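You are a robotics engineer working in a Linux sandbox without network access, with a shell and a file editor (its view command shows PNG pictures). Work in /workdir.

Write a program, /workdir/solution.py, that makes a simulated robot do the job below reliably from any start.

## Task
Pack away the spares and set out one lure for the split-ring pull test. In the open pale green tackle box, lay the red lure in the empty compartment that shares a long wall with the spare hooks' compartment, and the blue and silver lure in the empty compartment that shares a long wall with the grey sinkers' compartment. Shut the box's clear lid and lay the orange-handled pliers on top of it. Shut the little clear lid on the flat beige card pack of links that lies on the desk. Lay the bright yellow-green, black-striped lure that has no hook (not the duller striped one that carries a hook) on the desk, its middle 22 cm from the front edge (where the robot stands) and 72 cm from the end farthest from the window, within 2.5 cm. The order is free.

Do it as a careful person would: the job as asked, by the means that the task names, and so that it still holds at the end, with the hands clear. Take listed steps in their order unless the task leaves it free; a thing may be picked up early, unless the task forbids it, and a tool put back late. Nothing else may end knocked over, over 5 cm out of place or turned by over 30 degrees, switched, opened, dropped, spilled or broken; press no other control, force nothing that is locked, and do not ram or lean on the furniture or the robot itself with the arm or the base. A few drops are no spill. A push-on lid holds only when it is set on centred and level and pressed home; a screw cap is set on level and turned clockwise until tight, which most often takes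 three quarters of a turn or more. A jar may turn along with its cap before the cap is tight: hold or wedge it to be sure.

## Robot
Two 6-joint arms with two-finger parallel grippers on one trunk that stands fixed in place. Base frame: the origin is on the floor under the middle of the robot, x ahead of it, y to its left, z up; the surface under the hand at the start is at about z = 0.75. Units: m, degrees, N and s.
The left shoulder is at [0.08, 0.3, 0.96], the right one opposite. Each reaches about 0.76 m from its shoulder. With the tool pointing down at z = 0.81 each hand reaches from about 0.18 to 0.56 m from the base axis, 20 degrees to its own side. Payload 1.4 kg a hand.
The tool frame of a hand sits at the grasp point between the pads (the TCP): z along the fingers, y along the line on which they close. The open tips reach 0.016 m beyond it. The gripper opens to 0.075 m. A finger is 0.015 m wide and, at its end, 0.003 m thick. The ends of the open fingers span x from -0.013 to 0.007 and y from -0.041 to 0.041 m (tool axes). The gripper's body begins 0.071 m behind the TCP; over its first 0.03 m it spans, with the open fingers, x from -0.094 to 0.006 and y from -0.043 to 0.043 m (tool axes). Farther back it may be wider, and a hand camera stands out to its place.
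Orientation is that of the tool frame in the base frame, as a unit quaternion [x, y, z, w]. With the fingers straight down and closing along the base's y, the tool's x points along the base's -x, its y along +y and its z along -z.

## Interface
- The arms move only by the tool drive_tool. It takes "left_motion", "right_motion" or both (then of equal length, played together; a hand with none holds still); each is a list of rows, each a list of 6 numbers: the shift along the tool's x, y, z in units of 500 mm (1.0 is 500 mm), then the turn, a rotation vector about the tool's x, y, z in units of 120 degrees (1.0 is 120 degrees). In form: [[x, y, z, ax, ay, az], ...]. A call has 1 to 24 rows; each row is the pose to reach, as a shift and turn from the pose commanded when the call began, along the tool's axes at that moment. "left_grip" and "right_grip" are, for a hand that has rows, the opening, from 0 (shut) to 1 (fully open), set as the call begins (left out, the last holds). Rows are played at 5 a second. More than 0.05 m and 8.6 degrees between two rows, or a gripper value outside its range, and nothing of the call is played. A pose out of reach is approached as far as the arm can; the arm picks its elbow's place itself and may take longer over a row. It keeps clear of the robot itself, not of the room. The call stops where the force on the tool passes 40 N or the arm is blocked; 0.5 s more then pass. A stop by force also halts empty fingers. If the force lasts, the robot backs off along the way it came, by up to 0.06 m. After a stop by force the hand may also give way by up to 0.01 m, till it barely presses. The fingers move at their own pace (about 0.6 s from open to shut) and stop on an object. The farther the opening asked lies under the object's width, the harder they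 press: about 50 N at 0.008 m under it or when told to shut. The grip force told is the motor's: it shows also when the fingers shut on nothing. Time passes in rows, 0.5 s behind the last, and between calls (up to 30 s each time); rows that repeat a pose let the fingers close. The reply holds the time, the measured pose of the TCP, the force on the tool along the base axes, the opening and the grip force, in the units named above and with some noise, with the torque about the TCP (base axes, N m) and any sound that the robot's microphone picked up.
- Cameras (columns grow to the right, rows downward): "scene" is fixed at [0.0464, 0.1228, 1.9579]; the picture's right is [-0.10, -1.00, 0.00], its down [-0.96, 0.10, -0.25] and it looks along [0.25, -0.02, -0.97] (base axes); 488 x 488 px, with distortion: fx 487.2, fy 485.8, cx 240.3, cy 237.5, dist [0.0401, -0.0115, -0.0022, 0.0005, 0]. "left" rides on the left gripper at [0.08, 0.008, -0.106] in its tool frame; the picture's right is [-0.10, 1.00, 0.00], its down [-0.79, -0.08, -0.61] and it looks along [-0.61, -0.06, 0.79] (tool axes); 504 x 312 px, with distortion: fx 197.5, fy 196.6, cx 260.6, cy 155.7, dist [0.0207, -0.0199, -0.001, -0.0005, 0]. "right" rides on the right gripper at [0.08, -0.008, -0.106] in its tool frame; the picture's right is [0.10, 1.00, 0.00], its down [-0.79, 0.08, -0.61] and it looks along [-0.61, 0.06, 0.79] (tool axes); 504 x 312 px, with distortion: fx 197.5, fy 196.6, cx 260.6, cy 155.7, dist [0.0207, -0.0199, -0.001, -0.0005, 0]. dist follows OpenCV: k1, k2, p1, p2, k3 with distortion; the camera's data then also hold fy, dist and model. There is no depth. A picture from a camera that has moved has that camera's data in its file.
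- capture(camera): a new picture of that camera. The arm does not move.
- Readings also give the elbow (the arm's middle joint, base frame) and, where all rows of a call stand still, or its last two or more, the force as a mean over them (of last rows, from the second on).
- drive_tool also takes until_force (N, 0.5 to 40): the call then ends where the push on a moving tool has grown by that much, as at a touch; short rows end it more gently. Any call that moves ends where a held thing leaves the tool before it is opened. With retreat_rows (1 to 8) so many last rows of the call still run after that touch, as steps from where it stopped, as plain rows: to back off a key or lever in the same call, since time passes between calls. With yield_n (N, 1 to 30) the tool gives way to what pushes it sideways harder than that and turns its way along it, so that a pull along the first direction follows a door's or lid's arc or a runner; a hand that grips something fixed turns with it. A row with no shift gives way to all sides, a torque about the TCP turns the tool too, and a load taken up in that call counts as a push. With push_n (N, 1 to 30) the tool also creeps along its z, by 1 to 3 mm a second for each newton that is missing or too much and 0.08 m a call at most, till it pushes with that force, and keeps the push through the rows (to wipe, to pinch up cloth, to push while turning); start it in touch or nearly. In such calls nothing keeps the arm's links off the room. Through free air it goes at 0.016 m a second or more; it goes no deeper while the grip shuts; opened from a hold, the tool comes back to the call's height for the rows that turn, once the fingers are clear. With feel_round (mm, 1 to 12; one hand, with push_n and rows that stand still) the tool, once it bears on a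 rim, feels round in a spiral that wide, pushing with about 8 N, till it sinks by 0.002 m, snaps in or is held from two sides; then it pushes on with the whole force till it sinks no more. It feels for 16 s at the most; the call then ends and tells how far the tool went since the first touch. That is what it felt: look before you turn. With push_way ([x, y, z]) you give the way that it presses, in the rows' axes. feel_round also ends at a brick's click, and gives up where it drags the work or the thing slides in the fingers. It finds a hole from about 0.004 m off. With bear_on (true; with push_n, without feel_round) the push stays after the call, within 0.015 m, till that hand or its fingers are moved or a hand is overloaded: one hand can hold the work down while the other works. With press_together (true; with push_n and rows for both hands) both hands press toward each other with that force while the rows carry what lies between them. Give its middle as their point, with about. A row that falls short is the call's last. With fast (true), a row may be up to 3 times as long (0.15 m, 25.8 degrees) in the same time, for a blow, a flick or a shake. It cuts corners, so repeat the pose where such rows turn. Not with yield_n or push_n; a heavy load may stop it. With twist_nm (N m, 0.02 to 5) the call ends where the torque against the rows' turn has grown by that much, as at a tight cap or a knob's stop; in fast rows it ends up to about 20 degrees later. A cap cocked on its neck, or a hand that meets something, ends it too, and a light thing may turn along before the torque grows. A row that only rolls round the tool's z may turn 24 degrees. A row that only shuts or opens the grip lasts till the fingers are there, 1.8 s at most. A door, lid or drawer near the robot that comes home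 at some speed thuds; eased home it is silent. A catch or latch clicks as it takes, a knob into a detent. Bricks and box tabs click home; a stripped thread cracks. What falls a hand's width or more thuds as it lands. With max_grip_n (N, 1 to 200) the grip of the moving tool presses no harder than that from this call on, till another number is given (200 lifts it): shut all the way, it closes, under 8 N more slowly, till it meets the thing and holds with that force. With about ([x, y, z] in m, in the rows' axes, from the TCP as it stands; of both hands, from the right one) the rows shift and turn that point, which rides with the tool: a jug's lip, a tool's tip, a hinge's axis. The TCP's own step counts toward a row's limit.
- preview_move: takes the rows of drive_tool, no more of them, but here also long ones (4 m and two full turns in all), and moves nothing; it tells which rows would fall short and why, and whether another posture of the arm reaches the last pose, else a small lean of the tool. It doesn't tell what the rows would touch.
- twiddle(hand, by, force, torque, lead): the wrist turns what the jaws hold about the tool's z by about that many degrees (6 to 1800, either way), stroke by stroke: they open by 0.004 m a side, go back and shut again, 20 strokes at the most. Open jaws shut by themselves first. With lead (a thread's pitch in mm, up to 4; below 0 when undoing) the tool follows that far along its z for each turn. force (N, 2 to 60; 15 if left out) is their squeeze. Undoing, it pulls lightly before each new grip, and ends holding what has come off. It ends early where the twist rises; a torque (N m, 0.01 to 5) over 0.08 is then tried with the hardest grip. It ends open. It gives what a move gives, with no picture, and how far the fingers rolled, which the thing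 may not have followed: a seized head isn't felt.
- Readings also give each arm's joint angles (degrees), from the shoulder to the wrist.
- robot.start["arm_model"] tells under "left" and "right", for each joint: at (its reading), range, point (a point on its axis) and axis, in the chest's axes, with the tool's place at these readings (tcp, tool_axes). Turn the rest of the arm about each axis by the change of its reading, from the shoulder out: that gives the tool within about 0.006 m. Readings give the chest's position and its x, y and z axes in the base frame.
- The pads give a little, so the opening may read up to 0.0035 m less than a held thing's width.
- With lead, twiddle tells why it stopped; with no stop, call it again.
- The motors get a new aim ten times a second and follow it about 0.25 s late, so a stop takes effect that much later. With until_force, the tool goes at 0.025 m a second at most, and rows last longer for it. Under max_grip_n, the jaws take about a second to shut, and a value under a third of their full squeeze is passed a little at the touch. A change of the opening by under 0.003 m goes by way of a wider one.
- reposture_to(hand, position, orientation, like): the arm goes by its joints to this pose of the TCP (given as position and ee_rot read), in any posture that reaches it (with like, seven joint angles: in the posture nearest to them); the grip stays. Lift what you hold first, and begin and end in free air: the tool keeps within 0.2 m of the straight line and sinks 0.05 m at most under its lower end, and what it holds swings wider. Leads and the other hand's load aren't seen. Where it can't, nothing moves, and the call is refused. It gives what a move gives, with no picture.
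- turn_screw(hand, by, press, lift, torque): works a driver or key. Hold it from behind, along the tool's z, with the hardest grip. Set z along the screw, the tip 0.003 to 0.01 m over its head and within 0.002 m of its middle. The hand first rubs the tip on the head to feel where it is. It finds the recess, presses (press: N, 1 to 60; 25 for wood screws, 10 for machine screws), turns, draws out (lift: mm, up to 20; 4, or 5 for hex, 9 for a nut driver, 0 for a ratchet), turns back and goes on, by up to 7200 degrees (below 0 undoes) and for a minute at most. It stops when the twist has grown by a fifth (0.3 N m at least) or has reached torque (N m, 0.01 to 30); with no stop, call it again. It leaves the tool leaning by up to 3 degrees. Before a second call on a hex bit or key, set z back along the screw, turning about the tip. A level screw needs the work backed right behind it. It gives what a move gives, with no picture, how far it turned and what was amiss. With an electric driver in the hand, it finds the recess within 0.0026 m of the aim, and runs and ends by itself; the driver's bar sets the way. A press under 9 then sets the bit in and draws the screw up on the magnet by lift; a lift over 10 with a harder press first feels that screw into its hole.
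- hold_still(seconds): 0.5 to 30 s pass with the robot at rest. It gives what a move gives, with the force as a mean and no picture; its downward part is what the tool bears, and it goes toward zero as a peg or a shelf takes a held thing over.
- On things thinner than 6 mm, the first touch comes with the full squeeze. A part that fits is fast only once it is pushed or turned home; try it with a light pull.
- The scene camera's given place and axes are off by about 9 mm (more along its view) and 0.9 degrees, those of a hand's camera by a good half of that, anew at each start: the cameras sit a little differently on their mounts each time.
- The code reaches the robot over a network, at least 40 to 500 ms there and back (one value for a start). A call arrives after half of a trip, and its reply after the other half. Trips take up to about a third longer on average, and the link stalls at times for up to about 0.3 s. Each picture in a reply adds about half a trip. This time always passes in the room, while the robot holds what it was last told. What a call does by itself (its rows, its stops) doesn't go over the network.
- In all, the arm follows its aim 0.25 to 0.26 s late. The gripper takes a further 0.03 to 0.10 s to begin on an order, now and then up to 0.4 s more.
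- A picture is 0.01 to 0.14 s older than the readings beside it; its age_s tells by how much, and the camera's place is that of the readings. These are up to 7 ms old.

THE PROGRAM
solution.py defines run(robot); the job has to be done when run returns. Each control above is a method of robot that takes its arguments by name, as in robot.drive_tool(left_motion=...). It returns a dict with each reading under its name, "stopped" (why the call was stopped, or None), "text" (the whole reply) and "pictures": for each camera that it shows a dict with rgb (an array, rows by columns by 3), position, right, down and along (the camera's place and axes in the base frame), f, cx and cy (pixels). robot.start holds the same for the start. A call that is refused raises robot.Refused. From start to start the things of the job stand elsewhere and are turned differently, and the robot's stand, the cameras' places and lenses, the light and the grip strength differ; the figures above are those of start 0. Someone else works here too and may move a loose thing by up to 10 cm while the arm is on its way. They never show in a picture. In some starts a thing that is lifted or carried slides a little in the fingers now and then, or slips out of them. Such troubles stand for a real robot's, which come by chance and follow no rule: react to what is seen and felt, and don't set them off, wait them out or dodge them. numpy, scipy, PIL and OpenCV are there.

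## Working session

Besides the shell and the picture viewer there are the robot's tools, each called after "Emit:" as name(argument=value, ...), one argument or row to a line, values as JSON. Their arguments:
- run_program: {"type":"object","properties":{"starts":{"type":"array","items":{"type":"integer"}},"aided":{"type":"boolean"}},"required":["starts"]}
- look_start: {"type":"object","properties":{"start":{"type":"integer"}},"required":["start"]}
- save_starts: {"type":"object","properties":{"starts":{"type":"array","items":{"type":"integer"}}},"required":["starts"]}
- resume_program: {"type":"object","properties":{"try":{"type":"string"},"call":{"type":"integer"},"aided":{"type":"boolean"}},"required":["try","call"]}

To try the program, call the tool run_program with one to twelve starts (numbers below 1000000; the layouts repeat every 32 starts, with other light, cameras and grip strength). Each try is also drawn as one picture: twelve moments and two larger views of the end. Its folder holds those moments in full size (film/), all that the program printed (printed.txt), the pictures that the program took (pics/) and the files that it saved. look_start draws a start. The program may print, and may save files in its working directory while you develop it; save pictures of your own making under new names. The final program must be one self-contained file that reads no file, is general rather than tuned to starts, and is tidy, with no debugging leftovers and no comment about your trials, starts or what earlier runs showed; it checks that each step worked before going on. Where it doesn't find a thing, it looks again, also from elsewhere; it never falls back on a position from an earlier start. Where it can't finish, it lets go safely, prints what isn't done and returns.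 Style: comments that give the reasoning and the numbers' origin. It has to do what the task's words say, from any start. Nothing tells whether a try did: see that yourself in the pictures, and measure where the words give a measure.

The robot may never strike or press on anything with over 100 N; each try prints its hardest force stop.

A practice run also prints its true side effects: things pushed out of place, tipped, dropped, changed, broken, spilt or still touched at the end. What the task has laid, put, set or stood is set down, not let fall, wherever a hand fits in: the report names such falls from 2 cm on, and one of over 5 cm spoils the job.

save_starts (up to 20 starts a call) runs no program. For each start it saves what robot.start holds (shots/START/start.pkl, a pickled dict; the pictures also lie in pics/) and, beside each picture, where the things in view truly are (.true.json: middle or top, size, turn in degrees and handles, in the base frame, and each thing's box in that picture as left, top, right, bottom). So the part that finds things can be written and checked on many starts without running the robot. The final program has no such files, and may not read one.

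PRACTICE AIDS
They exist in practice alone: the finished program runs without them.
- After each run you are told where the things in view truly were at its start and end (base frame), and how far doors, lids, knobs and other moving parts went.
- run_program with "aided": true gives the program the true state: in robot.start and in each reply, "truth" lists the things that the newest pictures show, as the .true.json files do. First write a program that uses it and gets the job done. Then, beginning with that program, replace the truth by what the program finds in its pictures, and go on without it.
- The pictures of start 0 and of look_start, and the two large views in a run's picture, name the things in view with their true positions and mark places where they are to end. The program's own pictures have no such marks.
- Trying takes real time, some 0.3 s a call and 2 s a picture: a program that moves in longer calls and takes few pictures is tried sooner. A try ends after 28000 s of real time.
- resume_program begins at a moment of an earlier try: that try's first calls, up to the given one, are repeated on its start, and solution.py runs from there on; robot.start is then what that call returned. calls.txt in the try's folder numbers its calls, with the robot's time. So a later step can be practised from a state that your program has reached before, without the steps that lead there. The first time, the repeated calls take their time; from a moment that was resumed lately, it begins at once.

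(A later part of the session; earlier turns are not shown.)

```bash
        if np.linalg.norm(miss[:3]) > 0.04:
            raise Trouble(f"the {self.side} arm fell short of its pose")
        # The robot does not tell its aim, and after a stop that is only known roughly. Drawing it
        # a third of the way to where the hand came to rest mends that, and the arm's sag too.
        (p, R), (read_p, read_R) = self.aim, self.read_pose
        self.aim = p + (read_p - p) / 3, rot(rotvec(read_R @ R.T) / 3) @ R

    def park(self, blocks):
        """Go beside the trunk, out of the other arm's way and the scene camera's."""
        if np.linalg.norm(self.q - self.parking) > 10 * DEG:
            self.travel(self.parking, blocks)

'''+s[j:]
s=s.replace('''        self.hold = None
        self.sounds''','''        self.parking = chain.inverse(np.array([0.2, self.sign * 0.58, 1.0]),
                                     tool_axes(self.sign * 63 * DEG, 15 * DEG))[0]
        self.hold = None
        self.way_back = None  # the pose from which it came down to its work
        self.sounds''')
s=s.replace('''        for height in heights:
            p = stroke.p''','''        self.way_back = stroke.p + HOVER * stroke.rise, stroke.R
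        for height in heights:
            p = stroke.p''')
s=s.replace('''    def set_jaws(''','''    def back_off(self):
        if self.way_back is not None:
            pose, self.way_back = self.way_back, None
            self.glide(*pose, 0.05)

    def set_jaws(''')
s=s.rstrip('\n')+'''

    def hide_in(self, view):
        """Mark as hidden what the arm covers in the scene camera's picture."""
        centres, radii = arm_spheres(self.chain, self.q, self.spheres())
        joints = self.chain.forward(self.q)[2]
        links = np.linspace(joints[1:3], joints[2:4], 10).reshape(-1, 3)  # upper arm and forearm
        centres, radii = np.vstack([centres, links]), np.r_[radii, np.full(len(links), 0.045)]
        sizes = (radii + 0.012) * view.K[0, 0] / np.linalg.norm(centres - view.p, axis=1)
        for (u, v), size in zip(view.project(centres), sizes):
            cv2.circle(view.clear, (int(u), int(v)), int(size), 0, -1)


'''
open(p,'w').write(s)
E
cat > src/70_desk.py <<'E'
# ---------------------------------------------------------------------------------------------
# Keeping track of what lies where
# ---------------------------------------------------------------------------------------------

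# Until the box is known, the hands keep above anything as tall as its open lid.
HEADROOM = Block((0.65, 0.0, DESK_Z), np.eye(3), (0.8, 1.4, 2 * 0.19))

# The left hand's poses for the calibration, mirrored for the right: x, y, then yaw, pitch and roll in
# degrees. They turn each joint as far both ways as the desk stays in view.
CALIBRATION_POSES = [(0.33, 0.36, 10, 5, 0), (0.44, 0.30, -80, -10, 20),
                     (0.44, 0.20, 65, 5, -25), (0.36, 0.12, -25, 15, 0)]

# Where the hands look for what the scene camera does not show; each look covers about 0.3 m.
LOOKOUTS = [(0.40, -0.38), (0.40, -0.12), (0.58, -0.25), (0.40, 0.12), (0.40, 0.36), (0.58, 0.12)]


class Desk:
    """The two arms, and what is known of the desk and the things on it."""

    def __init__(self, robot):
        self.robot = robot
        chest = np.array(robot.start["chest position"])
        chains = {side: Chain(robot.start["arm_model"][side], chest) for side in ("left", "right")}
        self.calibration = Calibration(chains)
        self.arms = [Arm(robot, side, chain, self.calibration) for side, chain in chains.items()]
        self.scene = None  # the scene camera's last picture with the arms parked
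        self.box = self.pack = self.front = self.end = None
        self.held_in = {}  # what the box's compartments held at first
        self.things = {}

    def blocks(self, without=None, into=None):
        """What is in the hands' way, but for one kind of thing and the room in one compartment."""
        blocks = [HEADROOM] if self.box is None else self.box.blocks(into)
        blocks += [] if self.pack is None else self.pack.blocks()
        return blocks + [thing.block() for kind, thing in self.things.items() if kind is not without]

    def arms_for(self, *points):
        """The arms in whose reach the points may lie, the nearer first. Pointing down, a hand
        works up to some 0.6 m from its shoulder."""
        def span(arm):
            return max(np.hypot(*(point - arm.chain.points[0])[:2]) for point in points)

        return [arm for arm in sorted(self.arms, key=span) if span(arm) < 0.66]

    def make_way_for(self, arm):
        for other in self.arms:
            if other is not arm:
                other.park(self.blocks())

    def glance(self):
        """A picture from the scene camera."""
        view = View(self.robot.capture(camera="scene")["pictures"]["scene"])
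        if self.calibration.map is not None:
            view.p, view.R = self.calibration.map.view.p, self.calibration.map.view.R
        for arm in self.arms:
            arm.hide_in(view)
        view.read_colours()
        return view

    def looks_at(self, points, height, count=3):
        """Pictures of the points from a hand, each from another place."""
        tried = []
        arm = max(self.arms, key=lambda arm: arm.sign * points.mean(0)[1])
        self.make_way_for(arm)
        for _ in range(count):
            cost, posture = plan_look(arm.chain, arm.q, points, height, arm.spheres(), self.blocks(), tried)
            if cost < 2 * HOPELESS:
                arm.travel(posture, self.blocks())
                view = arm.look()
                tried.append(view.p)
                yield view

    def seek(self, name, finder):
        """What the finder makes of the scene picture or, failing that, of the hands' pictures."""
        def views():
            yield self.scene
            for x, y in LOOKOUTS:
                yield from self.looks_at(np.array([(x, y, DESK_Z)]), 0.3, 1)

        for view in views():
            found = finder(view)
            if found is not None:
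                return found
        raise Trouble(f"cannot find the {name}")

    def calibrate(self):
        for arm in self.arms:
            if arm.pose[0][2] < 0.97:  # it may start right beside the open lid
                arm.glide(np.r_[arm.pose[0][:2], 1.0], arm.pose[1], 0.12)
            arm.grip = 0.7
            arm.park([HEADROOM])
        self.calibration.map = self.calibration.map or DeskMap(self.glance())
        for arm in self.arms:
            views = []
            for x, y, yaw, pitch, roll in CALIBRATION_POSES:
                axes = tool_axes(arm.sign * yaw * DEG, pitch * DEG, arm.sign * roll * DEG)
                arm.travel(arm.chain.inverse(np.array([x, arm.sign * y, 1.0]), axes)[0], [HEADROOM])
                views.append(arm.look())
            if sum(view.fitted for view in views) < 2:
                raise Trouble(f"the {arm.side} hand's pictures do not match the desk's grain")
            self.calibration.see_finger_tips(arm.side, views, arm.opening)
            arm.park([HEADROOM])

    def survey(self):
        """Park the arms and see afresh where everything lies."""
        self.make_way_for(None)
        self.scene = self.glance()
        self.track_pack(self.scene)
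        if self.box is not None:
            self.track_box(self.scene)
        packed = self.box is not None and self.box.is_shut()
        for kind in (LIME, PLIERS) if packed else (RED, BLUE, LIME, PLIERS):
            self.spot(self.scene, kind)

    def surface(self, point):
        if self.box is None or self.box.compartment_at(point) is None:
            return DESK_Z
        return DESK_Z + (TackleBox.LID_TOP if self.box.is_shut() else TackleBox.FLOOR)

    def spot(self, view, kind):
        """The thing as the picture shows it, or None; what was known of it is dropped."""
        last = self.things.pop(kind, None)
        surface = DESK_Z if last is None else self.surface(last.centre)
        thing = find_thing(view, kind, surface)
        if thing is not None and self.surface(thing.centre) != surface:
            thing = find_thing(view, kind, self.surface(thing.centre))
        if thing is not None:
            self.things[kind] = thing
        return thing

    def thing(self, kind):
        return self.things.get(kind) or self.seek(kind.name, lambda view: self.spot(view, kind))

    def track_pack(self, view):
        pack = find_pack(view, self.pack)
        self.pack = pack or self.pack
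        return pack

    def track_box(self, view):
        floor = find_box(view, self.box)
        if floor is None:
            return None
        self.box = TackleBox(floor.centre, self.box.yaw + wrapped(floor.yaw - self.box.yaw, np.pi), self.box.lid.angle)
        angle = lid_angle(view, self.box)
        if angle is not None:
            self.box.lid.angle = angle
        return self.box

    def inspect_box(self):
        """Find the box, the side of its hinge, and the compartments of the hooks and the sinkers."""
        def opened(view, floor):
            for yaw in (floor.yaw, floor.yaw + np.pi):
                angle = lid_angle(view, TackleBox(floor.centre, yaw, 0.0))
                if angle is not None and angle > 60 * DEG:
                    return TackleBox(floor.centre, yaw, angle)
            return None

        floor = self.seek("tackle box", find_box)
        self.box = self.box or opened(self.scene, floor)
        points = TackleBox(floor.centre, floor.yaw, 0.0).corners()
        if self.box is None:  # the catch may stand over either long side
            points = np.vstack([points, floor.at(0, np.array([-0.085, 0.085]), 0.18)])
        for view in self.looks_at(points, 0.26, 5):
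            floor = find_box(view, floor) or floor
            self.box = self.box or opened(view, floor)
            if self.box is not None and self.track_box(view):
                for signs in TackleBox.COMPARTMENTS:
                    self.held_in[signs] = contents(view, self.box, signs) or self.held_in.get(signs)
                found = list(self.held_in.values())
                if found.count("hooks") == found.count("sinkers") == 1:
                    return
        raise Trouble("cannot make out the box's hinge and what it holds")

    def find_edges(self):
        """The desk's front edge and its end farthest from the window, which is on the robot's left."""
        x, y = np.eye(3)[:2]

        def edge(name, start, along, inward, length, reach):
            def views():
                yield self.scene
                for shift in (0.0, -0.6 * reach, 0.6 * reach):
                    ends = start + shift * inward + np.outer([0, length], along)
                    yield from self.looks_at(ends, 0.3, 1)

            for view in views():
                found = find_edge(view, start, along, inward, length, reach)
                if found is not None:
                    return found
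            raise Trouble(f"cannot find the desk's {name}")

        self.front = edge("front edge", np.array([0.3, -0.35, DESK_Z]), y, x, 0.7, 0.15)
        # Only the end's first 0.22 m are used: farther back, a cabinet of like wood adjoins it.
        self.end = edge("end", np.array([self.front[0][0] + 0.01, -0.58, DESK_Z]), x, y, 0.22, 0.18)

    def point_at(self, from_front, from_end):
        """The point on the desk at these distances from its two edges, which are square."""
        (front, back), (end, _) = self.front, self.end
        left = np.cross(UP, back)
        middle = end + 0.11 * np.cross(self.end[1], UP)  # of the stretch that was seen
        return front + from_front * back + ((middle - front) @ left + from_end) * left

    def free_sites(self, kind, near):
        """Sites on bare wood with 25 mm to spare round the thing, the nearest first."""
        room = band(kind.outline(), -0.025, 1, 0.008)
        places = [Placed((x, y, DESK_Z), yaw) for x in np.arange(0.33, 0.55, 0.035)
                  for y in np.arange(-0.4, 0.41, 0.05) for yaw in np.arange(4) * 45 * DEG]
        places.sort(key=lambda place: np.linalg.norm(place.centre - near))
        bare = self.scene.paint(wooden) * ramp(self.scene.light, -0.9, -0.7)
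        for place in places:
            points = place.at(room[:, 0] - kind.middle, room[:, 1])
            if (self.scene.sample(bare, points[None]).mean() > 0.96
                    and np.min((points - self.front[0]) @ self.front[1]) > 0
                    and min(block.distance(points).min() for block in self.blocks(kind)) > 0):
                yield Site(place.centre, place.yaw, (0.005, 0.005), 10 * DEG, self.blocks(kind))


E
cat > src/80_job.py <<'E'
# ---------------------------------------------------------------------------------------------
# The job
# ---------------------------------------------------------------------------------------------

LURE_FROM_FRONT, LURE_FROM_END = 0.22, 0.72
LURE_WITHIN = 0.013  # half of the task's 2.5 cm; the other half is left for errors of measuring
ATTEMPTS = 5


class Job(Desk):
    """Each step does nothing if it is done already, and raises Trouble if it has not worked. So any
    surprise is met in one way: back off, see afresh where things lie, and do the step again."""

    def __init__(self, robot):
        super().__init__(robot)
        self.muddled = False

    def attempt(self, step):
        for _ in range(ATTEMPTS):
            try:
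                if self.muddled:
                    self.recover()
                step()
                return True
            except Trouble as trouble:
                print(f"Trouble: {trouble}.")
                self.muddled = True
        return False

    def recover(self):
        for arm in self.arms:
            arm.back_off()
            if arm.hold is not None:
                self.set_aside(arm)
        if self.scene is not None:
            self.survey()
        self.muddled = False

    # Taking and laying

    def best_grasp(self, thing, site):
        """(cost, arm, grasp) for moving the thing to the site in one go."""
        blocks = self.blocks(thing.kind, self.box.compartment_at(thing.centre))
        best = np.inf, None, None
        for arm in self.arms_for(thing.centre, site.centre):
            cost, grasp = plan_grasp(arm.chain, thing, blocks, site)
            if cost < best[0]:
                best = cost, arm, grasp
            if cost < EASY:
                break
        return best

    def plan_move(self, thing, site):
        """(arm, grasp, stop): where no one grasp serves, the thing goes by way of a free stop."""
        cost, arm, grasp = self.best_grasp(thing, site)
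        if cost > DOABLE:
            self.survey()
            for stop in itertools.islice(self.free_sites(thing.kind, (thing.centre + site.centre) / 2), 16):
                first = self.best_grasp(thing, stop)
                there = Thing(thing.kind, stop.at(-thing.kind.middle, 0, thing.kind.thickness / 2), stop.yaw)
                if first[0] < DOABLE and self.best_grasp(there, site)[0] < DOABLE - 0.5:
                    return *first[1:], stop
        if cost > HOPELESS:
            raise Trouble(f"no hand can bring the {thing.kind.name} to its place")
        return arm, grasp, None

    def take(self, arm, kind, grasp):
        """Pick the thing up. It is looked at twice on the way down; if it no longer lies as the
        grasp was planned for, the answer is False."""
        planned = self.things[kind]
        self.make_way_for(arm)
        arm.grip = grasp[0] / FULL_OPENING
        arm.travel(grasp_stroke(arm.chain, planned, *grasp).hover, self.blocks())
        trim = None
        for heights, shift in (([0.025], 0.015), ([0.01, 0.0], 0.008)):
            thing = self.spot(arm.look(), kind)
            if thing is None:
                raise Trouble(f"the {kind.name} is not where it was")
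            if not thing.lies_as(planned, shift, 15 * DEG):
                arm.back_off()
                return False
            planned = thing
            trim = arm.descend(grasp_stroke(arm.chain, thing, *grasp), heights, trim)
        # Under 8 N the jaws shut slowly, and do not roll a rounded lure onto its edge.
        arm.set_jaws(0.0, max_grip_n=7)
        arm.set_jaws(0.0, max_grip_n=kind.squeeze)
        if not THINNEST < arm.opening < kind.width + 0.012:
            arm.set_jaws(grasp[0])
            raise Trouble(f"the jaws did not close on the {kind.name}")
        arm.hold = Hold(self.things.pop(kind), *arm.pose, arm.opening)
        arm.back_off()
        return True

    def lay(self, arm, site_now):
        """Lay the held thing on the site that site_now gives, which moves with the box."""
        kind = arm.hold.kind
        for _ in range(3):
            site = site_now()
            cost, laying = plan_laying(arm.chain, arm.hold, site)
            if cost > HOPELESS:
                raise Trouble(f"there is no room to lay the {kind.name} as it is held")
            arm.travel(laying_stroke(arm.chain, arm.hold, site, *laying).hover, self.blocks())
            view = arm.look()
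            if self.box.compartment_at(site.centre) and not (self.track_box(view) or self.track_box(self.glance())):
                raise Trouble("the box is not where it was")
            if site_now().lies_as(site, 0.008, 4 * DEG):
                break
        else:
            raise Trouble("the box does not stay put")
        stroke = laying_stroke(arm.chain, arm.hold, site_now(), *laying)
        arm.descend(stroke, [0.035, 0.015, 0.0])
        self.let_go(arm)
        self.spot(arm.look(), kind)

    def let_go(self, arm):
        hold, arm.hold = arm.hold, None
        p, R = arm.pose
        along = R @ hold.axes[:, 0]
        self.things[hold.kind] = Thing(hold.kind, p + R @ hold.centre, np.arctan2(along[1], along[0]))
        arm.set_jaws(arm.opening + RELEASE + 0.002)  # the pads had given by 2 mm
        arm.back_off()

    def set_aside(self, arm):
        """Lay what the hand holds on the nearest free site that it can reach."""
        for site in itertools.islice(self.free_sites(arm.hold.kind, arm.pose[0]), 16):
            if plan_laying(arm.chain, arm.hold, site)[0] < DOABLE:
                return self.lay(arm, lambda: site)
        raise Trouble(f"there is no free place for the {arm.hold.kind.name}")

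    def bring(self, kind, site_now, is_there):
        """Move the thing until it is seen to be there."""
        for _ in range(5):
            thing = self.thing(kind)
            if is_there(thing):
                return
            arm, grasp, stop = self.plan_move(thing, site_now())
            if kind in self.things and self.take(arm, kind, grasp):
                self.lay(arm, site_now if stop is None else lambda: stop)
                if kind not in self.things:
                    self.survey()
        raise Trouble(f"the {kind.name} has not come to lie in its place")

    # Lids

    def swing(self, track, owner, end, overlap):
        """Swing the lid of the box or the pack to the angle end with a fingertip: (arm, Push).
        track finds the lid's owner anew in a picture."""
        for _ in range(3):
            plans = [(*plan_push(arm.chain, owner.lid, end, overlap, [owner.body()]), arm)
                     for arm in self.arms_for(owner.centre)]
            cost, push, arm = min(plans + [(2 * HOPELESS, None, None)], key=lambda plan: plan[0])
            if push is None:
                raise Trouble("no hand can reach the lid")
            self.make_way_for(arm)
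            arm.set_jaws(0.0)
            arm.travel(push.q[0], self.blocks())
            planned, owner = owner, track(arm.look()) or track(self.glance())
            if owner is None:
                raise Trouble("the lid is not where it was")
            if owner.lies_as(planned, 0.006, 4 * DEG) and abs(owner.lid.angle - planned.lid.angle) < 6 * DEG:
                arm.way_back = push.p[0], push.R[0]
                arm.follow(push.q[1:], 0.05)
                return arm, push
        raise Trouble("the lid does not stay put")

    def shut(self, track, owner, overlap):
        """Swing the lid down and press it home. The arm is soft: aiming 14 and 28 mm under the lid
        presses with some 7 and 14 N. A lid snaps in with a sound; if it fell home before, the
        fingertip must at least rest at its height."""
        arm, push = self.swing(track, owner, 0.0, overlap)
        p, R = push.p[-1], push.R[-1]
        arm.way_back = p + 0.04 * UP, R
        sounds = arm.sounds
        for depth in (0.014, 0.028):
            arm.glide(p - depth * UP, R, 0.03)
            if arm.sounds > sounds:
                break
        home = arm.sounds > sounds or abs(p[2] - 0.002 - arm.pose[0][2]) < 0.004
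        arm.back_off()
        if not home:
            raise Trouble("the lid did not snap in")

    # The steps

    def get_bearings(self):
        if self.scene is None:
            self.calibrate()
            self.survey()
        self.inspect_box()
        self.find_edges()

    def pack_lure(self, kind, neighbour):
        # The compartments' long walls run along the box's x, so such neighbours differ in y.
        x, y = next(signs for signs, held in self.held_in.items() if held == neighbour)
        signs = x, -y

        def site(box=None):
            box = box or self.box
            return Site(box.compartment(signs), box.yaw, (0.008, 0.015), 35 * DEG, box.blocks(signs))

        def is_there(lure):
            ends = lure.at(kind.stations[[0, -1]], 0) - self.box.compartment(signs)
            return np.all(np.abs(ends @ self.box.axes)[:, :2] < TackleBox.COMPARTMENT / 2 + 0.004)

        lure = self.thing(kind)
        if is_there(lure):
            return
        if self.box.is_shut():
            raise Trouble("the box's lid has fallen shut")
        # An upright lid crowds the hand. It is opened wider if that helps, but stays 6 degrees
        # (13 mm at the finger) short of its stop, where the box would slide.
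        wide = TackleBox(self.box.centre, self.box.yaw, TackleBox.LID_STOP - 6 * DEG)
        if self.box.lid.angle < wide.lid.angle - 6 * DEG:
            cost = self.best_grasp(lure, site())[0]
            if cost > EASY and self.best_grasp(lure, site(wide))[0] < cost - 0.4:
                arm, _ = self.swing(self.track_box, self.box, wide.lid.angle, (0.022, 0.022))
                self.box.lid.angle = wide.lid.angle
                arm.back_off()
        self.bring(kind, site, is_there)

    def pack_red_lure(self):
        self.pack_lure(RED, "hooks")

    def pack_blue_lure(self):
        self.pack_lure(BLUE, "sinkers")

    def shut_box(self):
        # With the arms parked, the scene camera shows that both lures are still in, and the lid's angle.
        if not self.box.is_shut():
            self.survey()
            self.pack_red_lure()
            self.pack_blue_lure()
        self.shut(self.track_box, self.box, (0.018, 0.022))
        self.box.lid.angle = 0.0
        self.survey()
        if not self.box.is_shut():
            raise Trouble("the box's lid is still open")

    def lay_pliers(self):
        def site():
            return Site(self.box.at(0, 0, TackleBox.LID_TOP), self.box.yaw, (0.012, 0.015), 50 * DEG, [])

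        # With their middle 40 mm or more from the lid's edges, the pliers cannot tip off.
        self.bring(PLIERS, site, lambda pliers: np.all(
            np.abs(self.box.local(pliers.middle())[:2]) < TackleBox.SIZE[:2] / 2 - 0.04))

    def shut_pack(self):
        self.pack = self.pack or self.seek("pack of links", find_pack)
        if not any(self.track_pack(view) for view in self.looks_at(self.pack.corners(), 0.2)):
            self.pack = None
            raise Trouble("the pack of links is not where it was")
        self.shut(self.track_pack, self.pack, (0.012, 0.01))
        self.pack.lid.angle = 0.0

    def set_out_lure(self):
        goal = self.point_at(LURE_FROM_FRONT, LURE_FROM_END)
        yaw = self.thing(LIME).yaw
        self.bring(LIME, lambda: Site(goal, yaw, (0.002, 0.002), 45 * DEG, self.blocks(LIME)),
                   lambda lure: np.hypot(*(lure.middle() - goal)[:2]) < LURE_WITHIN)

    def check_again(self):
        """With the hands clear, see that the two things that lie in the open are still in place."""
        self.survey()
        self.lay_pliers()
        self.set_out_lure()

    def clear_hands(self):
        """Leave the hands empty and away from the things. What could not be set aside is lowered
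        till it touches, where it is."""
        self.muddled = False
        for arm in self.arms:
            arm.back_off()
            if arm.hold is not None:
                arm.way_back = p, R = arm.pose
                with contextlib.suppress(Trouble):
                    arm.glide(np.r_[p[:2], DESK_Z], R, 0.025, until_force=8)
                if arm.hold is not None:
                    self.let_go(arm)
        self.make_way_for(None)


def run(robot):
    job = Job(robot)
    red, blue, box, pliers, pack, lure = steps = [
        ("lay the red lure beside the hooks", job.pack_red_lure),
        ("lay the blue and silver lure beside the sinkers", job.pack_blue_lure),
        ("shut the box", job.shut_box),
        ("lay the pliers on its lid", job.lay_pliers),
        ("shut the pack of links", job.shut_pack),
        # This comes last, as the pliers may lie on the lure's place.
        ("set out the yellow-green lure", job.set_out_lure)]
    needs = {box: [red, blue], pliers: [box]}
    done = []
    if job.attempt(job.get_bearings):
        for step in steps:
            if all(need in done for need in needs.get(step, [])) and job.attempt(step[1]):
                done.append(step)
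        if done == steps and not job.attempt(job.check_again):
            print("Not sure that the pliers and the yellow-green lure are still in place.")
    if job.muddled:
        job.attempt(job.recover)
    for _ in range(ATTEMPTS):
        with contextlib.suppress(Trouble):
            job.clear_hands()
            break
    for step in steps:
        if step not in done:
            print(f"Not done: {step[0]}.")
E
python - <<'E'
p='/workdir/src/10_geometry.py'; s=open(p).read()
s=s.replace("import cv2\n","import contextlib\nimport itertools\n\nimport cv2\n",1); open(p,'w').write(s)
p='/workdir/src/60_arm.py'; s=open(p).read()
s=s.replace("        self.calibration.locate(self.side, self.readings, view)","        view.fitted = self.calibration.locate(self.side, self.readings, view)"); open(p,'w').write(s)
E
cat > t9.py <<'E'
exec(open('ld.py').read())
def dyaw(a,b,per=360): return (a/DEG-b+per/2)%per-per/2
class Rb: pass
for s in range(int(sys.argv[1]),32,2):
    st=load(s); T=truth(s); v=View(st['pictures']['scene']); rb=Rb(); rb.start=st; d=Desk(rb)
    for a in d.arms: a.hide_in(v)
    v.read_colours(); t0=time.time(); out='%2d'%s
    pk=find_pack(v); P=true_pack(T); bx=find_box(v); B=true_box(T)
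    lm=find_thing(v,LIME,0.75); off=lm.middle()-T['lime lure']['centre']
    def f(n,pat,o,c,tc,ty,per=360): return ' |%s %.2f %3.0f %3.0f %4.0f'%(n,pat.score(v,o.centre[None],o.axes[None])[0],*(1000*(c-tc-off)[:2]),dyaw(o.yaw,ty,per))
    out+=f('pack',PACK_PATTERN,pk,pk.centre,P.centre,P.yaw/DEG) if pk else ' |nopack'+' '*16
    out+=f('box',BOX_PATTERN,bx,bx.centre,B.centre,B.yaw/DEG,180) if bx else ' |nobox'+' '*16
    for n in ('lime lure','red lure','blue lure'):
        th=find_thing(v,NAMES[n],0.75); 
        out+=f(n[:1],PATTERNS[th.kind],th,th.middle(),np.array(T[n]['centre']),T[n]['yaw']) if th and n in T else ' |no'+n+' '*8
    if bx:
        b=TackleBox(bx.centre,bx.yaw+(np.pi if abs(dyaw(bx.yaw,B.yaw/DEG))>90 else 0),0); a=lid_angle(v,b); a2=lid_angle(v,TackleBox(b.centre,b.yaw+np.pi,0))
        out+=' lid %s %s '%(a and int(a/DEG),a2)+''.join((contents(v,b,c) or '-')[0] for c in TackleBox.COMPARTMENTS)
    # the dull lure: its share of the lime colour
    F=T['desk front']['top']; sh=Sheet((F[0]-0.135+0.52,F[1]+0.3,0.755),(0.12,0.2),0.001); out+=' dull %.2f'%blur(v.flatten(sh,v.paint(lime)),4).max()
    print(out,'%.1fs'%(time.time()-t0),flush=True)
E
export OMP_NUM_THREADS=1; python t9.py 0 > v/o0.txt & python t9.py 1 > v/o1.txt; wait; cat v/o0.txt v/o1.txt
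```

```text
 0 |pack 0.85  -2   9    1 |box 0.84  -1  13    0 |l 0.67   0   0  172 |r 0.89  -2  11   -0 |b 0.71  -4  11  172 lid 94 None hsnn dull 0.36 1.4s
 2 |pack 0.77  -4  14   -0 |box 0.79  -3  13   -0 |l 0.64   0   0  169 |r 0.79  -3  13   -2 |noblue lure         lid None None nsnn dull 0.42 1.6s
 4 |pack 0.90  -4   6    1 |box 0.70   4  11    1 |l 0.71   0   0   -3 |r 0.86  -0   5    2 |noblue lure         lid 94 None h-n- dull 0.36 1.0s
 6 |pack 0.74  -2   8    0 |box 0.74  -3   6   -0 |l 0.70   0   0   -6 |r 0.88  -2   2    1 |noblue lure         lid 96 None h-n- dull 0.29 1.0s
 8 |pack 0.66  -3  11   -1 |box 0.69  -3  15    1 |l 0.65   0   0  170 |r 0.84  -4  11   -1 |noblue lure         lid 94 None n-nn dull 0.43 1.4s
10 |pack 0.65  -6  11   -0 |box 0.72   0  13    1 |l 0.57   0   0  168 |r 0.84  -2  12    1 |b 0.68   7  22  162 lid 93 None nsnn dull 0.41 1.6s
12 |pack 0.79  -2   2    0 |box 0.85  -2   9    0 |l 0.73   0   0   -6 |r 0.78  -2   7   -2 |noblue lure         lid 94 None hsnn dull 0.36 1.6s
14 |pack 0.77  -7   9    0 |box 0.84  -0  13    1 |l 0.63   0   0   -5 |r 0.84  -0   9   -2 |b 0.81   3  15   -0 lid None None hsnn dull 0.36 1.6s
16 |pack 0.74  -2  11   -0 |box 0.88  -3  12    0 |l 0.65   0   0  170 |r 0.81  -3  12   -2 |noblue lure         lid 94 None hsnn dull 0.39 1.6s
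18 |pack 0.76  -4   0    0 |box 0.72   8  10    0 |l 0.65   0   0   -8 |r 0.77  -1   4    1 |b 0.72  -0   6   -1 lid 91 None h-h- dull 0.36 1.9s
20 |pack 0.59  -5  12   -1 |box 0.79  -5  14   -0 |l 0.61   0   0  169 |r 0.84  -4  13   -1 |b 0.68  -9  18  171 lid None None hsnn dull 0.41 1.7s
22 |pack 0.78  -2   6   -0 |box 0.87  -4   6   -0 |l 0.70   0   0   -7 |r 0.81  -1   6   -1 |b 0.81  -4   7    0 lid 95 None hsnn dull 0.00 1.9s
24 |nopack                 |box 0.63  -1   7    0 |l 0.67   0   0   -2 |r 0.83  -1   7   -3 |b 0.78   0  -1   -0 lid 96 None hsnn dull 0.32 1.8s
26 |pack 0.78  -1   9   -0 |box 0.82  -2  10   -0 |l 0.67   0   0   -3 |r 0.84  -1   9   -0 |noblue lure         lid 96 None hsnn dull 0.40 1.8s
28 |nopack                 |box 0.68   1  11    0 |l 0.63   0   0  168 |r 0.81  -3  13   -1 |noblue lure         lid 94 None nhnn dull 0.42 1.4s
30 |pack 0.94  -2   4    0 |box 0.79  -1  -2    0 |l 0.67   0   0   -8 |r 0.87  -3   1    1 |b 0.74  -1  -2   -1 lid 96 None hsnn dull 0.39 1.9s
 1 |pack 0.73  -1   6    0 |box 0.68  -4  -1   -0 |l 0.73   0   0   -6 |r 0.87  -4   4   -0 |b 0.58  -4   0    1 lid 96 None hsnn dull 0.00 1.2s
 3 |pack 0.61  -2   4   -0 |box 0.79  -2   0   -0 |l 0.66   0   0   -9 |r 0.87  -3   2    0 |noblue lure         lid 97 None hsnn dull 0.05 1.2s
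 5 |pack 0.86  -3   5    0 |box 0.85   1   3    1 |l 0.65   0   0  -10 |r 0.85  -0   5    3 |b 0.82   2   6   -1 lid 95 None hsnn dull 0.32 1.5s
 7 |pack 0.86  -0  12   -0 |box 0.79   1  10    0 |l 0.62   0   0 -169 |r 0.81   0  12   -2 |b 0.87  -3  12  176 lid None None hsnn dull 0.26 1.2s
 9 |nopack                 |box 0.70  -0  15   -0 |l 0.67   0   0  170 |r 0.74 -10  19 -176 |noblue lure         lid 93 None hsns dull 0.39 1.3s
11 |nopack                 |box 0.75  -3   8   -1 |l 0.65   0   0   -9 |r 0.83  -1   5   -2 |b 0.88  -6  10   -5 lid 94 None hsnn dull 0.30 1.8s
13 |pack 0.89  -3  11   -1 |box 0.69  -0  14    0 |l 0.62   0   0  171 |r 0.82  -4  11   -1 |noblue lure         lid 95 None h-nn dull 0.35 1.9s
15 |pack 0.96  -1   3   -0 |box 0.86  -4   4   -1 |l 0.69   0   0   -9 |r 0.84  -4   3   -4 |noblue lure         lid 94 None h-n- dull 0.31 1.6s
17 |pack 0.73  -4   5    1 |box 0.87   1   9    0 |l 0.69   0   0   -8 |r 0.74  -7  -2 -177 |b 0.73   0   6   -2 lid 94 None h-n- dull 0.45 1.8s
19 |nopack                 |box 0.75  -5  11   -1 |l 0.62   0   0  169 |r 0.85  -4  12   -0 |noblue lure         lid None None hsnn dull 0.37 1.5s
21 |pack 0.70  -6   9    2 |box 0.64   8   5    2 |l 0.67   0   0   -2 |r 0.87  -0   3    3 |b 0.77  16   2   -1 lid 96 None hsnn dull 0.41 1.7s
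23 |nopack                 |box 0.75  -0  14   -0 |l 0.62   0   0  171 |r 0.83  -0  14   -2 |b 0.71  -3  13    3 lid None None hsnn dull 0.35 1.6s
25 |pack 0.79  -2   3    1 |box 0.86  -1   7    0 |l 0.65   0   0  -10 |r 0.86  -1   6   -0 |b 0.80   0  14    6 lid 95 None hsnn dull 0.39 1.9s
27 |nopack                 |box 0.73  -6   6   -0 |l 0.65   0   0  171 |r 0.80  -3   9   -1 |b 0.76  -4  13    1 lid None None nssn dull 0.39 1.9s
29 |pack 0.69  -3   6    2 |box 0.78  -2   4   -0 |l 0.65   0   0   -9 |r 0.82  -2   6    0 |b 0.52   1   5    2 lid None None hsns dull 0.42 1.7s
31 |nopack                 |box 0.70  -3   9   -1 |l 0.65   0   0  171 |r 0.85  -3  11    0 |b 0.71  -7  11   -0 lid None None nsnn dull 0.42 1.9s
```

```bash
cd /workdir && ls && wc -l src/*.py && cat src/10_geometry.py src/20_views.py
```

```text
dev_aided.py
dev_head.py
ld.py
lib
mont.py
pics
runs
shots
solution.py
src
start0
t1.py
t10.py
t11.py
t2.py
t3.py
t4.py
t5.py
t6.py
t7.py
t8.py
t9.py
v
  136 src/10_geometry.py
  202 src/20_views.py
  243 src/30_calibration.py
  156 src/35_things.py
  187 src/40_finding.py
  114 src/50_planning.py
  232 src/55_grasps.py
  164 src/60_arm.py
  216 src/70_desk.py
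  308 src/80_job.py
 1958 total
import contextlib
import itertools

import cv2
import numpy as np
from scipy.spatial.transform import Rotation

# All lengths are in metres and all angles in radians; DEG turns degrees into radians.
DEG = np.pi / 180
UP = np.array([0.0, 0.0, 1.0])
DESK_Z = 0.75                           # from the task; the calibration takes up what it is off by
TOOL_DOWN = np.diag([-1.0, 1.0, -1.0])  # the tool's axes with the fingers straight down
TIP_Z = 0.016                           # the fingertips reach this far beyond the TCP
FULL_OPENING = 0.075


class Trouble(Exception):
    """A step could not be done as planned."""


# ---------------------------------------------------------------------------------------------
# Geometry
# ---------------------------------------------------------------------------------------------

def rot(vector):
    return Rotation.from_rotvec(np.reshape(vector, (-1, 3))).as_matrix().reshape(np.shape(vector) + (3,))


def rotvec(matrix):
    """The rotation vector of a turn, or a stack of turns, of less than 180 degrees."""
    sine = (matrix - transposed(matrix))[..., [2, 0, 1], [1, 2, 0]] / 2
    size = np.linalg.norm(sine, axis=-1, keepdims=True) + 1e-12
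    return sine / size * np.arctan2(size, (np.trace(matrix, 0, -2, -1)[..., None] - 1) / 2)


def turn(axis, angle):
    """Rotation (or a stack of them) about the base's axis 0, 1 or 2."""
    return rot(np.multiply.outer(angle, np.eye(3)[axis]))


def apply(matrix, vector):
    return (matrix @ np.asarray(vector, float)[..., None])[..., 0]


def transposed(matrix):
    return np.swapaxes(matrix, -1, -2)


def nearest_rotation(matrix):
    u, _, vt = np.linalg.svd(matrix)
    return u @ vt


def wrapped(angle, period=2 * np.pi):
    return (angle + period / 2) % period - period / 2


def tool_axes(yaw, pitch=0.0, roll=0.0):
    """Fingers down and the camera looking towards yaw; pitch swings the fingertips that way,
    roll swings them to the left of it."""
    return turn(2, yaw) @ turn(0, roll) @ turn(1, -np.asarray(pitch)) @ TOOL_DOWN


def search(cost, low, high, count=300, rounds=8, seeds=()):
    """Minimise a vectorised cost within bounds by differential evolution: (best, its cost).
    The costs here have several valleys (a hand can take a thing either way round), which a
    gradient method would not leave."""
    random = np.random.default_rng(0)
    low, high = np.asarray(low, float), np.asarray(high, float)
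    tries = np.vstack([random.uniform(low, high, (2 * count, len(low))), *seeds])
    costs = cost(tries)
    for left in range(rounds, 0, -1):
        best = np.argsort(costs)[:6 + count * left // (6 * rounds)]
        a, b, c = tries[random.choice(best, (3, count))]
        noise = random.normal(size=a.shape) * (high - low) * 0.03 * left / rounds
        new = np.clip(a + 0.5 * (b - c) + noise, low, high)
        tries, costs = np.vstack([tries[best], new]), np.r_[costs[best], cost(new)]
    return tries[np.argmin(costs)], costs.min()


class Chain:
    """The kinematics of one arm, for one posture or a stack of them."""

    JOINTS = [0, 1, 3, 4, 5, 6]  # the third of the seven readings is no joint

    def __init__(self, model, chest):
        self.home = np.radians(model["at"])[self.JOINTS]
        self.low, self.high = np.radians(model["range"])[self.JOINTS].T + [[3 * DEG], [-3 * DEG]]
        # The elbow is straight at a reading of 14 degrees. Near that, a millimetre of reach
        # takes many degrees of it.
        self.low[2] = 32 * DEG
        self.points = np.array(model["point"])[self.JOINTS] + chest
        axes = np.array(model["axis"])[self.JOINTS]
        self.axes = axes / np.linalg.norm(axes, axis=1, keepdims=True)
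        self.crosses = [np.cross(np.eye(3), axis) for axis in self.axes]
        self.tcp = np.array(model["tcp"]) + chest
        self.tool = nearest_rotation(np.transpose(model["tool_axes"]))

    def forward(self, q):
        """TCP, tool axes, a point on each joint's axis, and these axes."""
        angles = np.asarray(q) - self.home
        R, shift, points, axes = np.eye(3), np.zeros(angles.shape[:-1] + (3,)), [], []
        for j, cross in enumerate(self.crosses):
            a = angles[..., j, None, None]
            point = R @ self.points[j] + shift
            R = R @ (np.eye(3) + np.sin(a) * cross + (1 - np.cos(a)) * (cross @ cross))
            shift = point - R @ self.points[j]
            points.append(point)
            axes.append(R @ self.axes[j])
        return R @ self.tcp + shift, R @ self.tool, np.stack(points, -2), np.stack(axes, -2)

    def inverse(self, p, R, near=None):
        """Joint angles within their ranges for a pose, and how far they miss it (a radian counts
        as 0.2 m, the hand's length)."""
        p = np.broadcast_to(p, np.broadcast_shapes(np.shape(p), R.shape[:-1]))
        q = np.array(np.broadcast_to(self.home if near is None else near, p.shape[:-1] + (6,)))
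        if near is None:
            away = p - self.points[0]
            q[..., 0] = np.arctan2(away[..., 1], away[..., 0]) * self.axes[0, 2]
            _, now, _, axes = self.forward(q)
            q[..., 5] += np.sum(rotvec(R @ transposed(now)) * axes[..., 5, :], -1)
        for _ in range(9):
            q = np.clip(q, self.low, self.high)
            at, now, points, axes = self.forward(q)
            miss = np.concatenate([p - at, 0.2 * rotvec(R @ transposed(now))], -1)
            J = np.concatenate([np.cross(axes, at[..., None, :] - points), 0.2 * axes], -1)
            step = np.linalg.solve(J @ transposed(J) + 1e-4 * np.eye(6), J @ miss[..., None])
            q = q + np.clip(step[..., 0], -0.5, 0.5)
        return np.clip(q, self.low, self.high), np.linalg.norm(miss, axis=-1)

    def strain(self, q):
        """0 with every joint 10 degrees or more from its ends, 1 for each one at an end."""
        room = np.minimum(q - self.low, self.high - q)
        return np.sum(np.clip(1 - room / (10 * DEG), 0, None) ** 2, -1)


# ---------------------------------------------------------------------------------------------
# Pictures
# ---------------------------------------------------------------------------------------------

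def blur(image, sigma):
    return cv2.GaussianBlur(np.asarray(image, np.float32), (0, 0), sigma)


def disc(radius):
    return cv2.getStructuringElement(cv2.MORPH_ELLIPSE, (2 * radius + 1, 2 * radius + 1))


def morph(mask, operation, radius):
    return cv2.morphologyEx(mask.astype(np.uint8), operation, disc(radius)) > 0


class Sheet:
    """A grid of square cells on a level plane: rows run along its x, columns along its y."""

    def __init__(self, centre, size, cell, yaw=0.0):
        self.cell = cell
        self.shape = tuple(int(round(s / cell)) for s in size)
        self.steps = turn(2, yaw)[:, :2].T * cell
        self.corner = np.asarray(centre, float) - (np.array(self.shape) - 1) / 2 @ self.steps

    def points(self, cells):
        return self.corner + np.asarray(cells) @ self.steps

    def cells(self, points):
        return (points - self.corner) @ self.steps.T / self.cell ** 2

    def everywhere(self):
        return self.points(np.moveaxis(np.indices(self.shape), 0, -1))

    def read(self, image, points):
        """The image's values at points (rows by columns by 3), 0 outside it."""
        at = self.cells(points).astype(np.float32)
        return cv2.remap(np.asarray(image, np.float32), at[..., 1], at[..., 0], cv2.INTER_LINEAR)


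class View:
    """A picture, freed of its lens's distortion at twice the size, and its camera's pose."""

    def __init__(self, picture):
        rgb = np.asarray(picture["rgb"])
        K = np.array([[picture["f"], 0, picture["cx"]],
                      [0, picture.get("fy", picture["f"]), picture["cy"]], [0, 0, 1]])
        self.K = np.array([[2, 0, 0.5], [0, 2, 0.5], [0, 0, 1]]) @ K
        source = cv2.initUndistortRectifyMap(
            K, np.asarray(picture.get("dist", np.zeros(5)), float), None, self.K,
            (2 * rgb.shape[1], 2 * rgb.shape[0]), cv2.CV_32FC1)
        self.rgb = cv2.remap(rgb, *source, cv2.INTER_CUBIC)
        self.clear = cv2.remap(np.ones(rgb.shape[:2], np.uint8), *source, cv2.INTER_NEAREST)
        self.p = np.array(picture["position"], float)
        self.R = nearest_rotation(np.transpose([picture[k] for k in ("right", "down", "along")]))

    def move(self, change):
        """Shift the camera by change[:3] and turn it by change[3:] (base axes)."""
        self.p, self.R = self.p + change[:3], rot(change[3:]) @ self.R

    def project(self, points):
        seen = (points - self.p) @ self.R @ self.K.T
        return seen[..., :2] / np.maximum(seen[..., 2:], 1e-3)

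    def rays(self, pixels):
        pixels = np.asarray(pixels, float)
        rays = np.concatenate([pixels, np.ones_like(pixels[..., :1])], -1)
        rays = rays @ np.linalg.inv(self.K).T @ self.R.T
        return rays / np.linalg.norm(rays, axis=-1, keepdims=True)

    def on_level(self, pixels, z):
        rays = self.rays(pixels)
        return self.p + rays * (z - self.p[2]) / np.minimum(rays[..., 2:], -1e-3)

    def hide(self, corners, margin):
        """Mark as hidden what lies behind the convex body with these corners."""
        outline = cv2.convexHull(np.clip(self.project(corners), -5000, 5000).astype(np.int32))
        cv2.fillConvexPoly(self.clear, outline, 0)
        cv2.polylines(self.clear, [outline], True, 0, 2 * margin)

    def flatten(self, sheet, image):
        """The image as it falls on the sheet."""
        to_camera = self.R.T @ np.transpose([*sheet.steps[::-1], sheet.corner - self.p])
        flat = cv2.warpPerspective(image, self.K @ to_camera, sheet.shape[::-1],
                                   flags=cv2.INTER_LINEAR | cv2.WARP_INVERSE_MAP)
        rows, columns = np.ogrid[:sheet.shape[0], :sheet.shape[1]]
        flat[to_camera[2, 0] * columns + to_camera[2, 1] * rows + to_camera[2, 2] < 0.02] = 0
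        return flat

    def drift(self, points):
        """How the desk points seen at fixed pixels move (x, y) for each part of a move()."""
        away = points - self.p
        moved = np.concatenate([np.broadcast_to(np.eye(3), (len(away), 3, 3)),
                                transposed(np.cross(np.eye(3), away[:, None]))], -1)
        return moved[:, :2] - (away[:, :2] / away[:, 2:])[..., None] * moved[:, 2:]

    def read_colours(self):
        """Colours as log ratios, which shading leaves alone: red over green and green over blue.
        The camera's colour cast is taken out by way of the desk's wood, which fills most of
        every picture; light is 0 for the wood too."""
        r, g, b = np.moveaxis(np.log(blur(self.rgb, 1.0) + 6), -1, 0)
        red, yellow = r - g, g - b
        brown = (self.clear > 0) & (red > 0.2) & (red < 0.8) & (yellow > 0.3) & (r > 3.6)
        if brown.mean() < 0.02:
            raise Trouble("the camera does not see the desk")
        self.red = red - np.median(red[brown]) + WOOD_RED
        self.yellow = yellow - np.median(yellow[brown]) + WOOD_YELLOW
        self.light = np.maximum(np.maximum(r, g), b) - np.median(r[brown])
        self.grey = np.log(self.rgb[..., :2].mean(-1, dtype=np.float32) + 8)
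        wood = ((self.red > 0.14) & (self.yellow > 0.15) & (self.red < WOOD_RED + 0.22)
                & (self.light > -1.1) & (self.rgb.max(-1) < 253))
        wood = morph(wood, cv2.MORPH_CLOSE, 2) & (self.clear > 0)
        self.wood = morph(wood, cv2.MORPH_ERODE, 3)
        # The window's bluish light adds a cast that changes across the picture.
        cast = self.on_wood_around(0.8 * self.red - 0.6 * self.yellow)
        self.red, self.yellow = self.red - 0.8 * cast, self.yellow + 0.6 * cast
        self.paints = {}

    def on_wood_around(self, image):
        """The image's mean over the well-lit wood within some 50 pixels of each pixel."""
        weight = np.float32(self.wood & (self.light > -0.5))
        small = cv2.resize(np.dstack([weight * image, weight]), None, fx=1 / 8, fy=1 / 8, interpolation=cv2.INTER_AREA)
        small = blur(small, 4) + 0.02 * blur(small, 20) + 1e-4 * small.mean((0, 1))
        return cv2.resize(small[..., 0] / (small[..., 1] + 1e-12), image.shape[::-1])

    def paint(self, colour):
        """How much each pixel has of a colour (one of the functions below), from 0 to 1."""
        if colour not in self.paints:
            self.paints[colour] = np.float32(colour(self) * self.clear)
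        return self.paints[colour]

    def sample(self, image, points):
        """The image's values where a table of points (rows by columns by 3) is seen."""
        at = self.project(points).astype(np.float32)
        return cv2.remap(image, at, None, cv2.INTER_LINEAR)


# The colours, as (red, yellow) in View's log ratios, measured in the cameras' pictures. Sheen
# draws each of them towards (0, 0).
WOOD_RED, WOOD_YELLOW = 0.44, 0.57


def ramp(value, zero, one):
    return np.clip((value - zero) / (one - zero), 0, 1)


def anything(view):
    return 1.0


def lit(view):
    """Not as dark as the robot's hands, the mouse pad or the floor."""
    return ramp(view.light, -1.3, -0.9)


def crimson(view):  # the red lure: (0.6 to 1.8, 0.3)
    return (ramp(view.red - 1.7 * view.yellow, 0.0, 0.25) * ramp(view.red, 0.3, 0.5)
            * ramp(view.yellow, -0.15, 0.0) * view.paint(lit))


def orange(view):  # the pliers' handles: (0.75, 0.68)
    return (ramp(view.red - 0.75 * view.yellow, 0.08, 0.18) * ramp(view.yellow - 0.4 * view.red, 0.0, 0.1)
            * view.paint(lit))


def purple(view):  # the stripe on the pack: (0.7, -0.45)
    return (ramp(view.red - view.yellow, 0.05, 0.25) * ramp(view.red, 0.15, 0.25)
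            * ramp(view.yellow, 0.3, 0.15) * view.paint(lit))


def blue(view):  # the blue lure's back: (-0.3, -0.45)
    return ramp(view.yellow, -0.03, -0.2) * ramp(view.red, 0.15, 0.0) * view.paint(lit)


def lime(view):  # (-0.5 to 0.3, 1.2); the duller striped lure stays under a yellow of 1
    return ramp(view.yellow - 1.6 * view.red, 0.45, 0.9) * ramp(view.yellow, 0.45, 0.8) * view.paint(lit)


def pale(view):  # steel and the pack's card: (0 to 0.05, 0 to 0.25)
    return ramp(view.red, 0.24, 0.12) * view.paint(lit)


def green(view):  # the box's floor and catch: (-0.12, 0.22)
    return (ramp(0.4 * view.yellow - view.red, 0.0, 0.12) * ramp(view.yellow, 0.0, 0.08)
            * ramp(view.yellow, 0.7, 0.5) * view.paint(lit))


def steel(view):
    return view.paint(pale) * (1 - view.paint(green))


def wooden(view):
    """On the line from the wood's colour in sheen to that in shade."""
    along = np.clip((0.6 * view.red + 0.8 * view.yellow), 0.35, 1.1)
    return ramp(np.hypot(view.red - 0.6 * along, view.yellow - 0.8 * along), 0.2, 0.09)


def foreign(view):
    """Neither the desk nor the box's floor. The red lure's belly has the wood's hue, but is far
    brighter than the wood round it."""
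    bright = ramp(view.grey - view.on_wood_around(view.grey), 0.25, 0.45)
    return np.maximum(1 - view.paint(wooden), bright) * (1 - view.paint(green))
```

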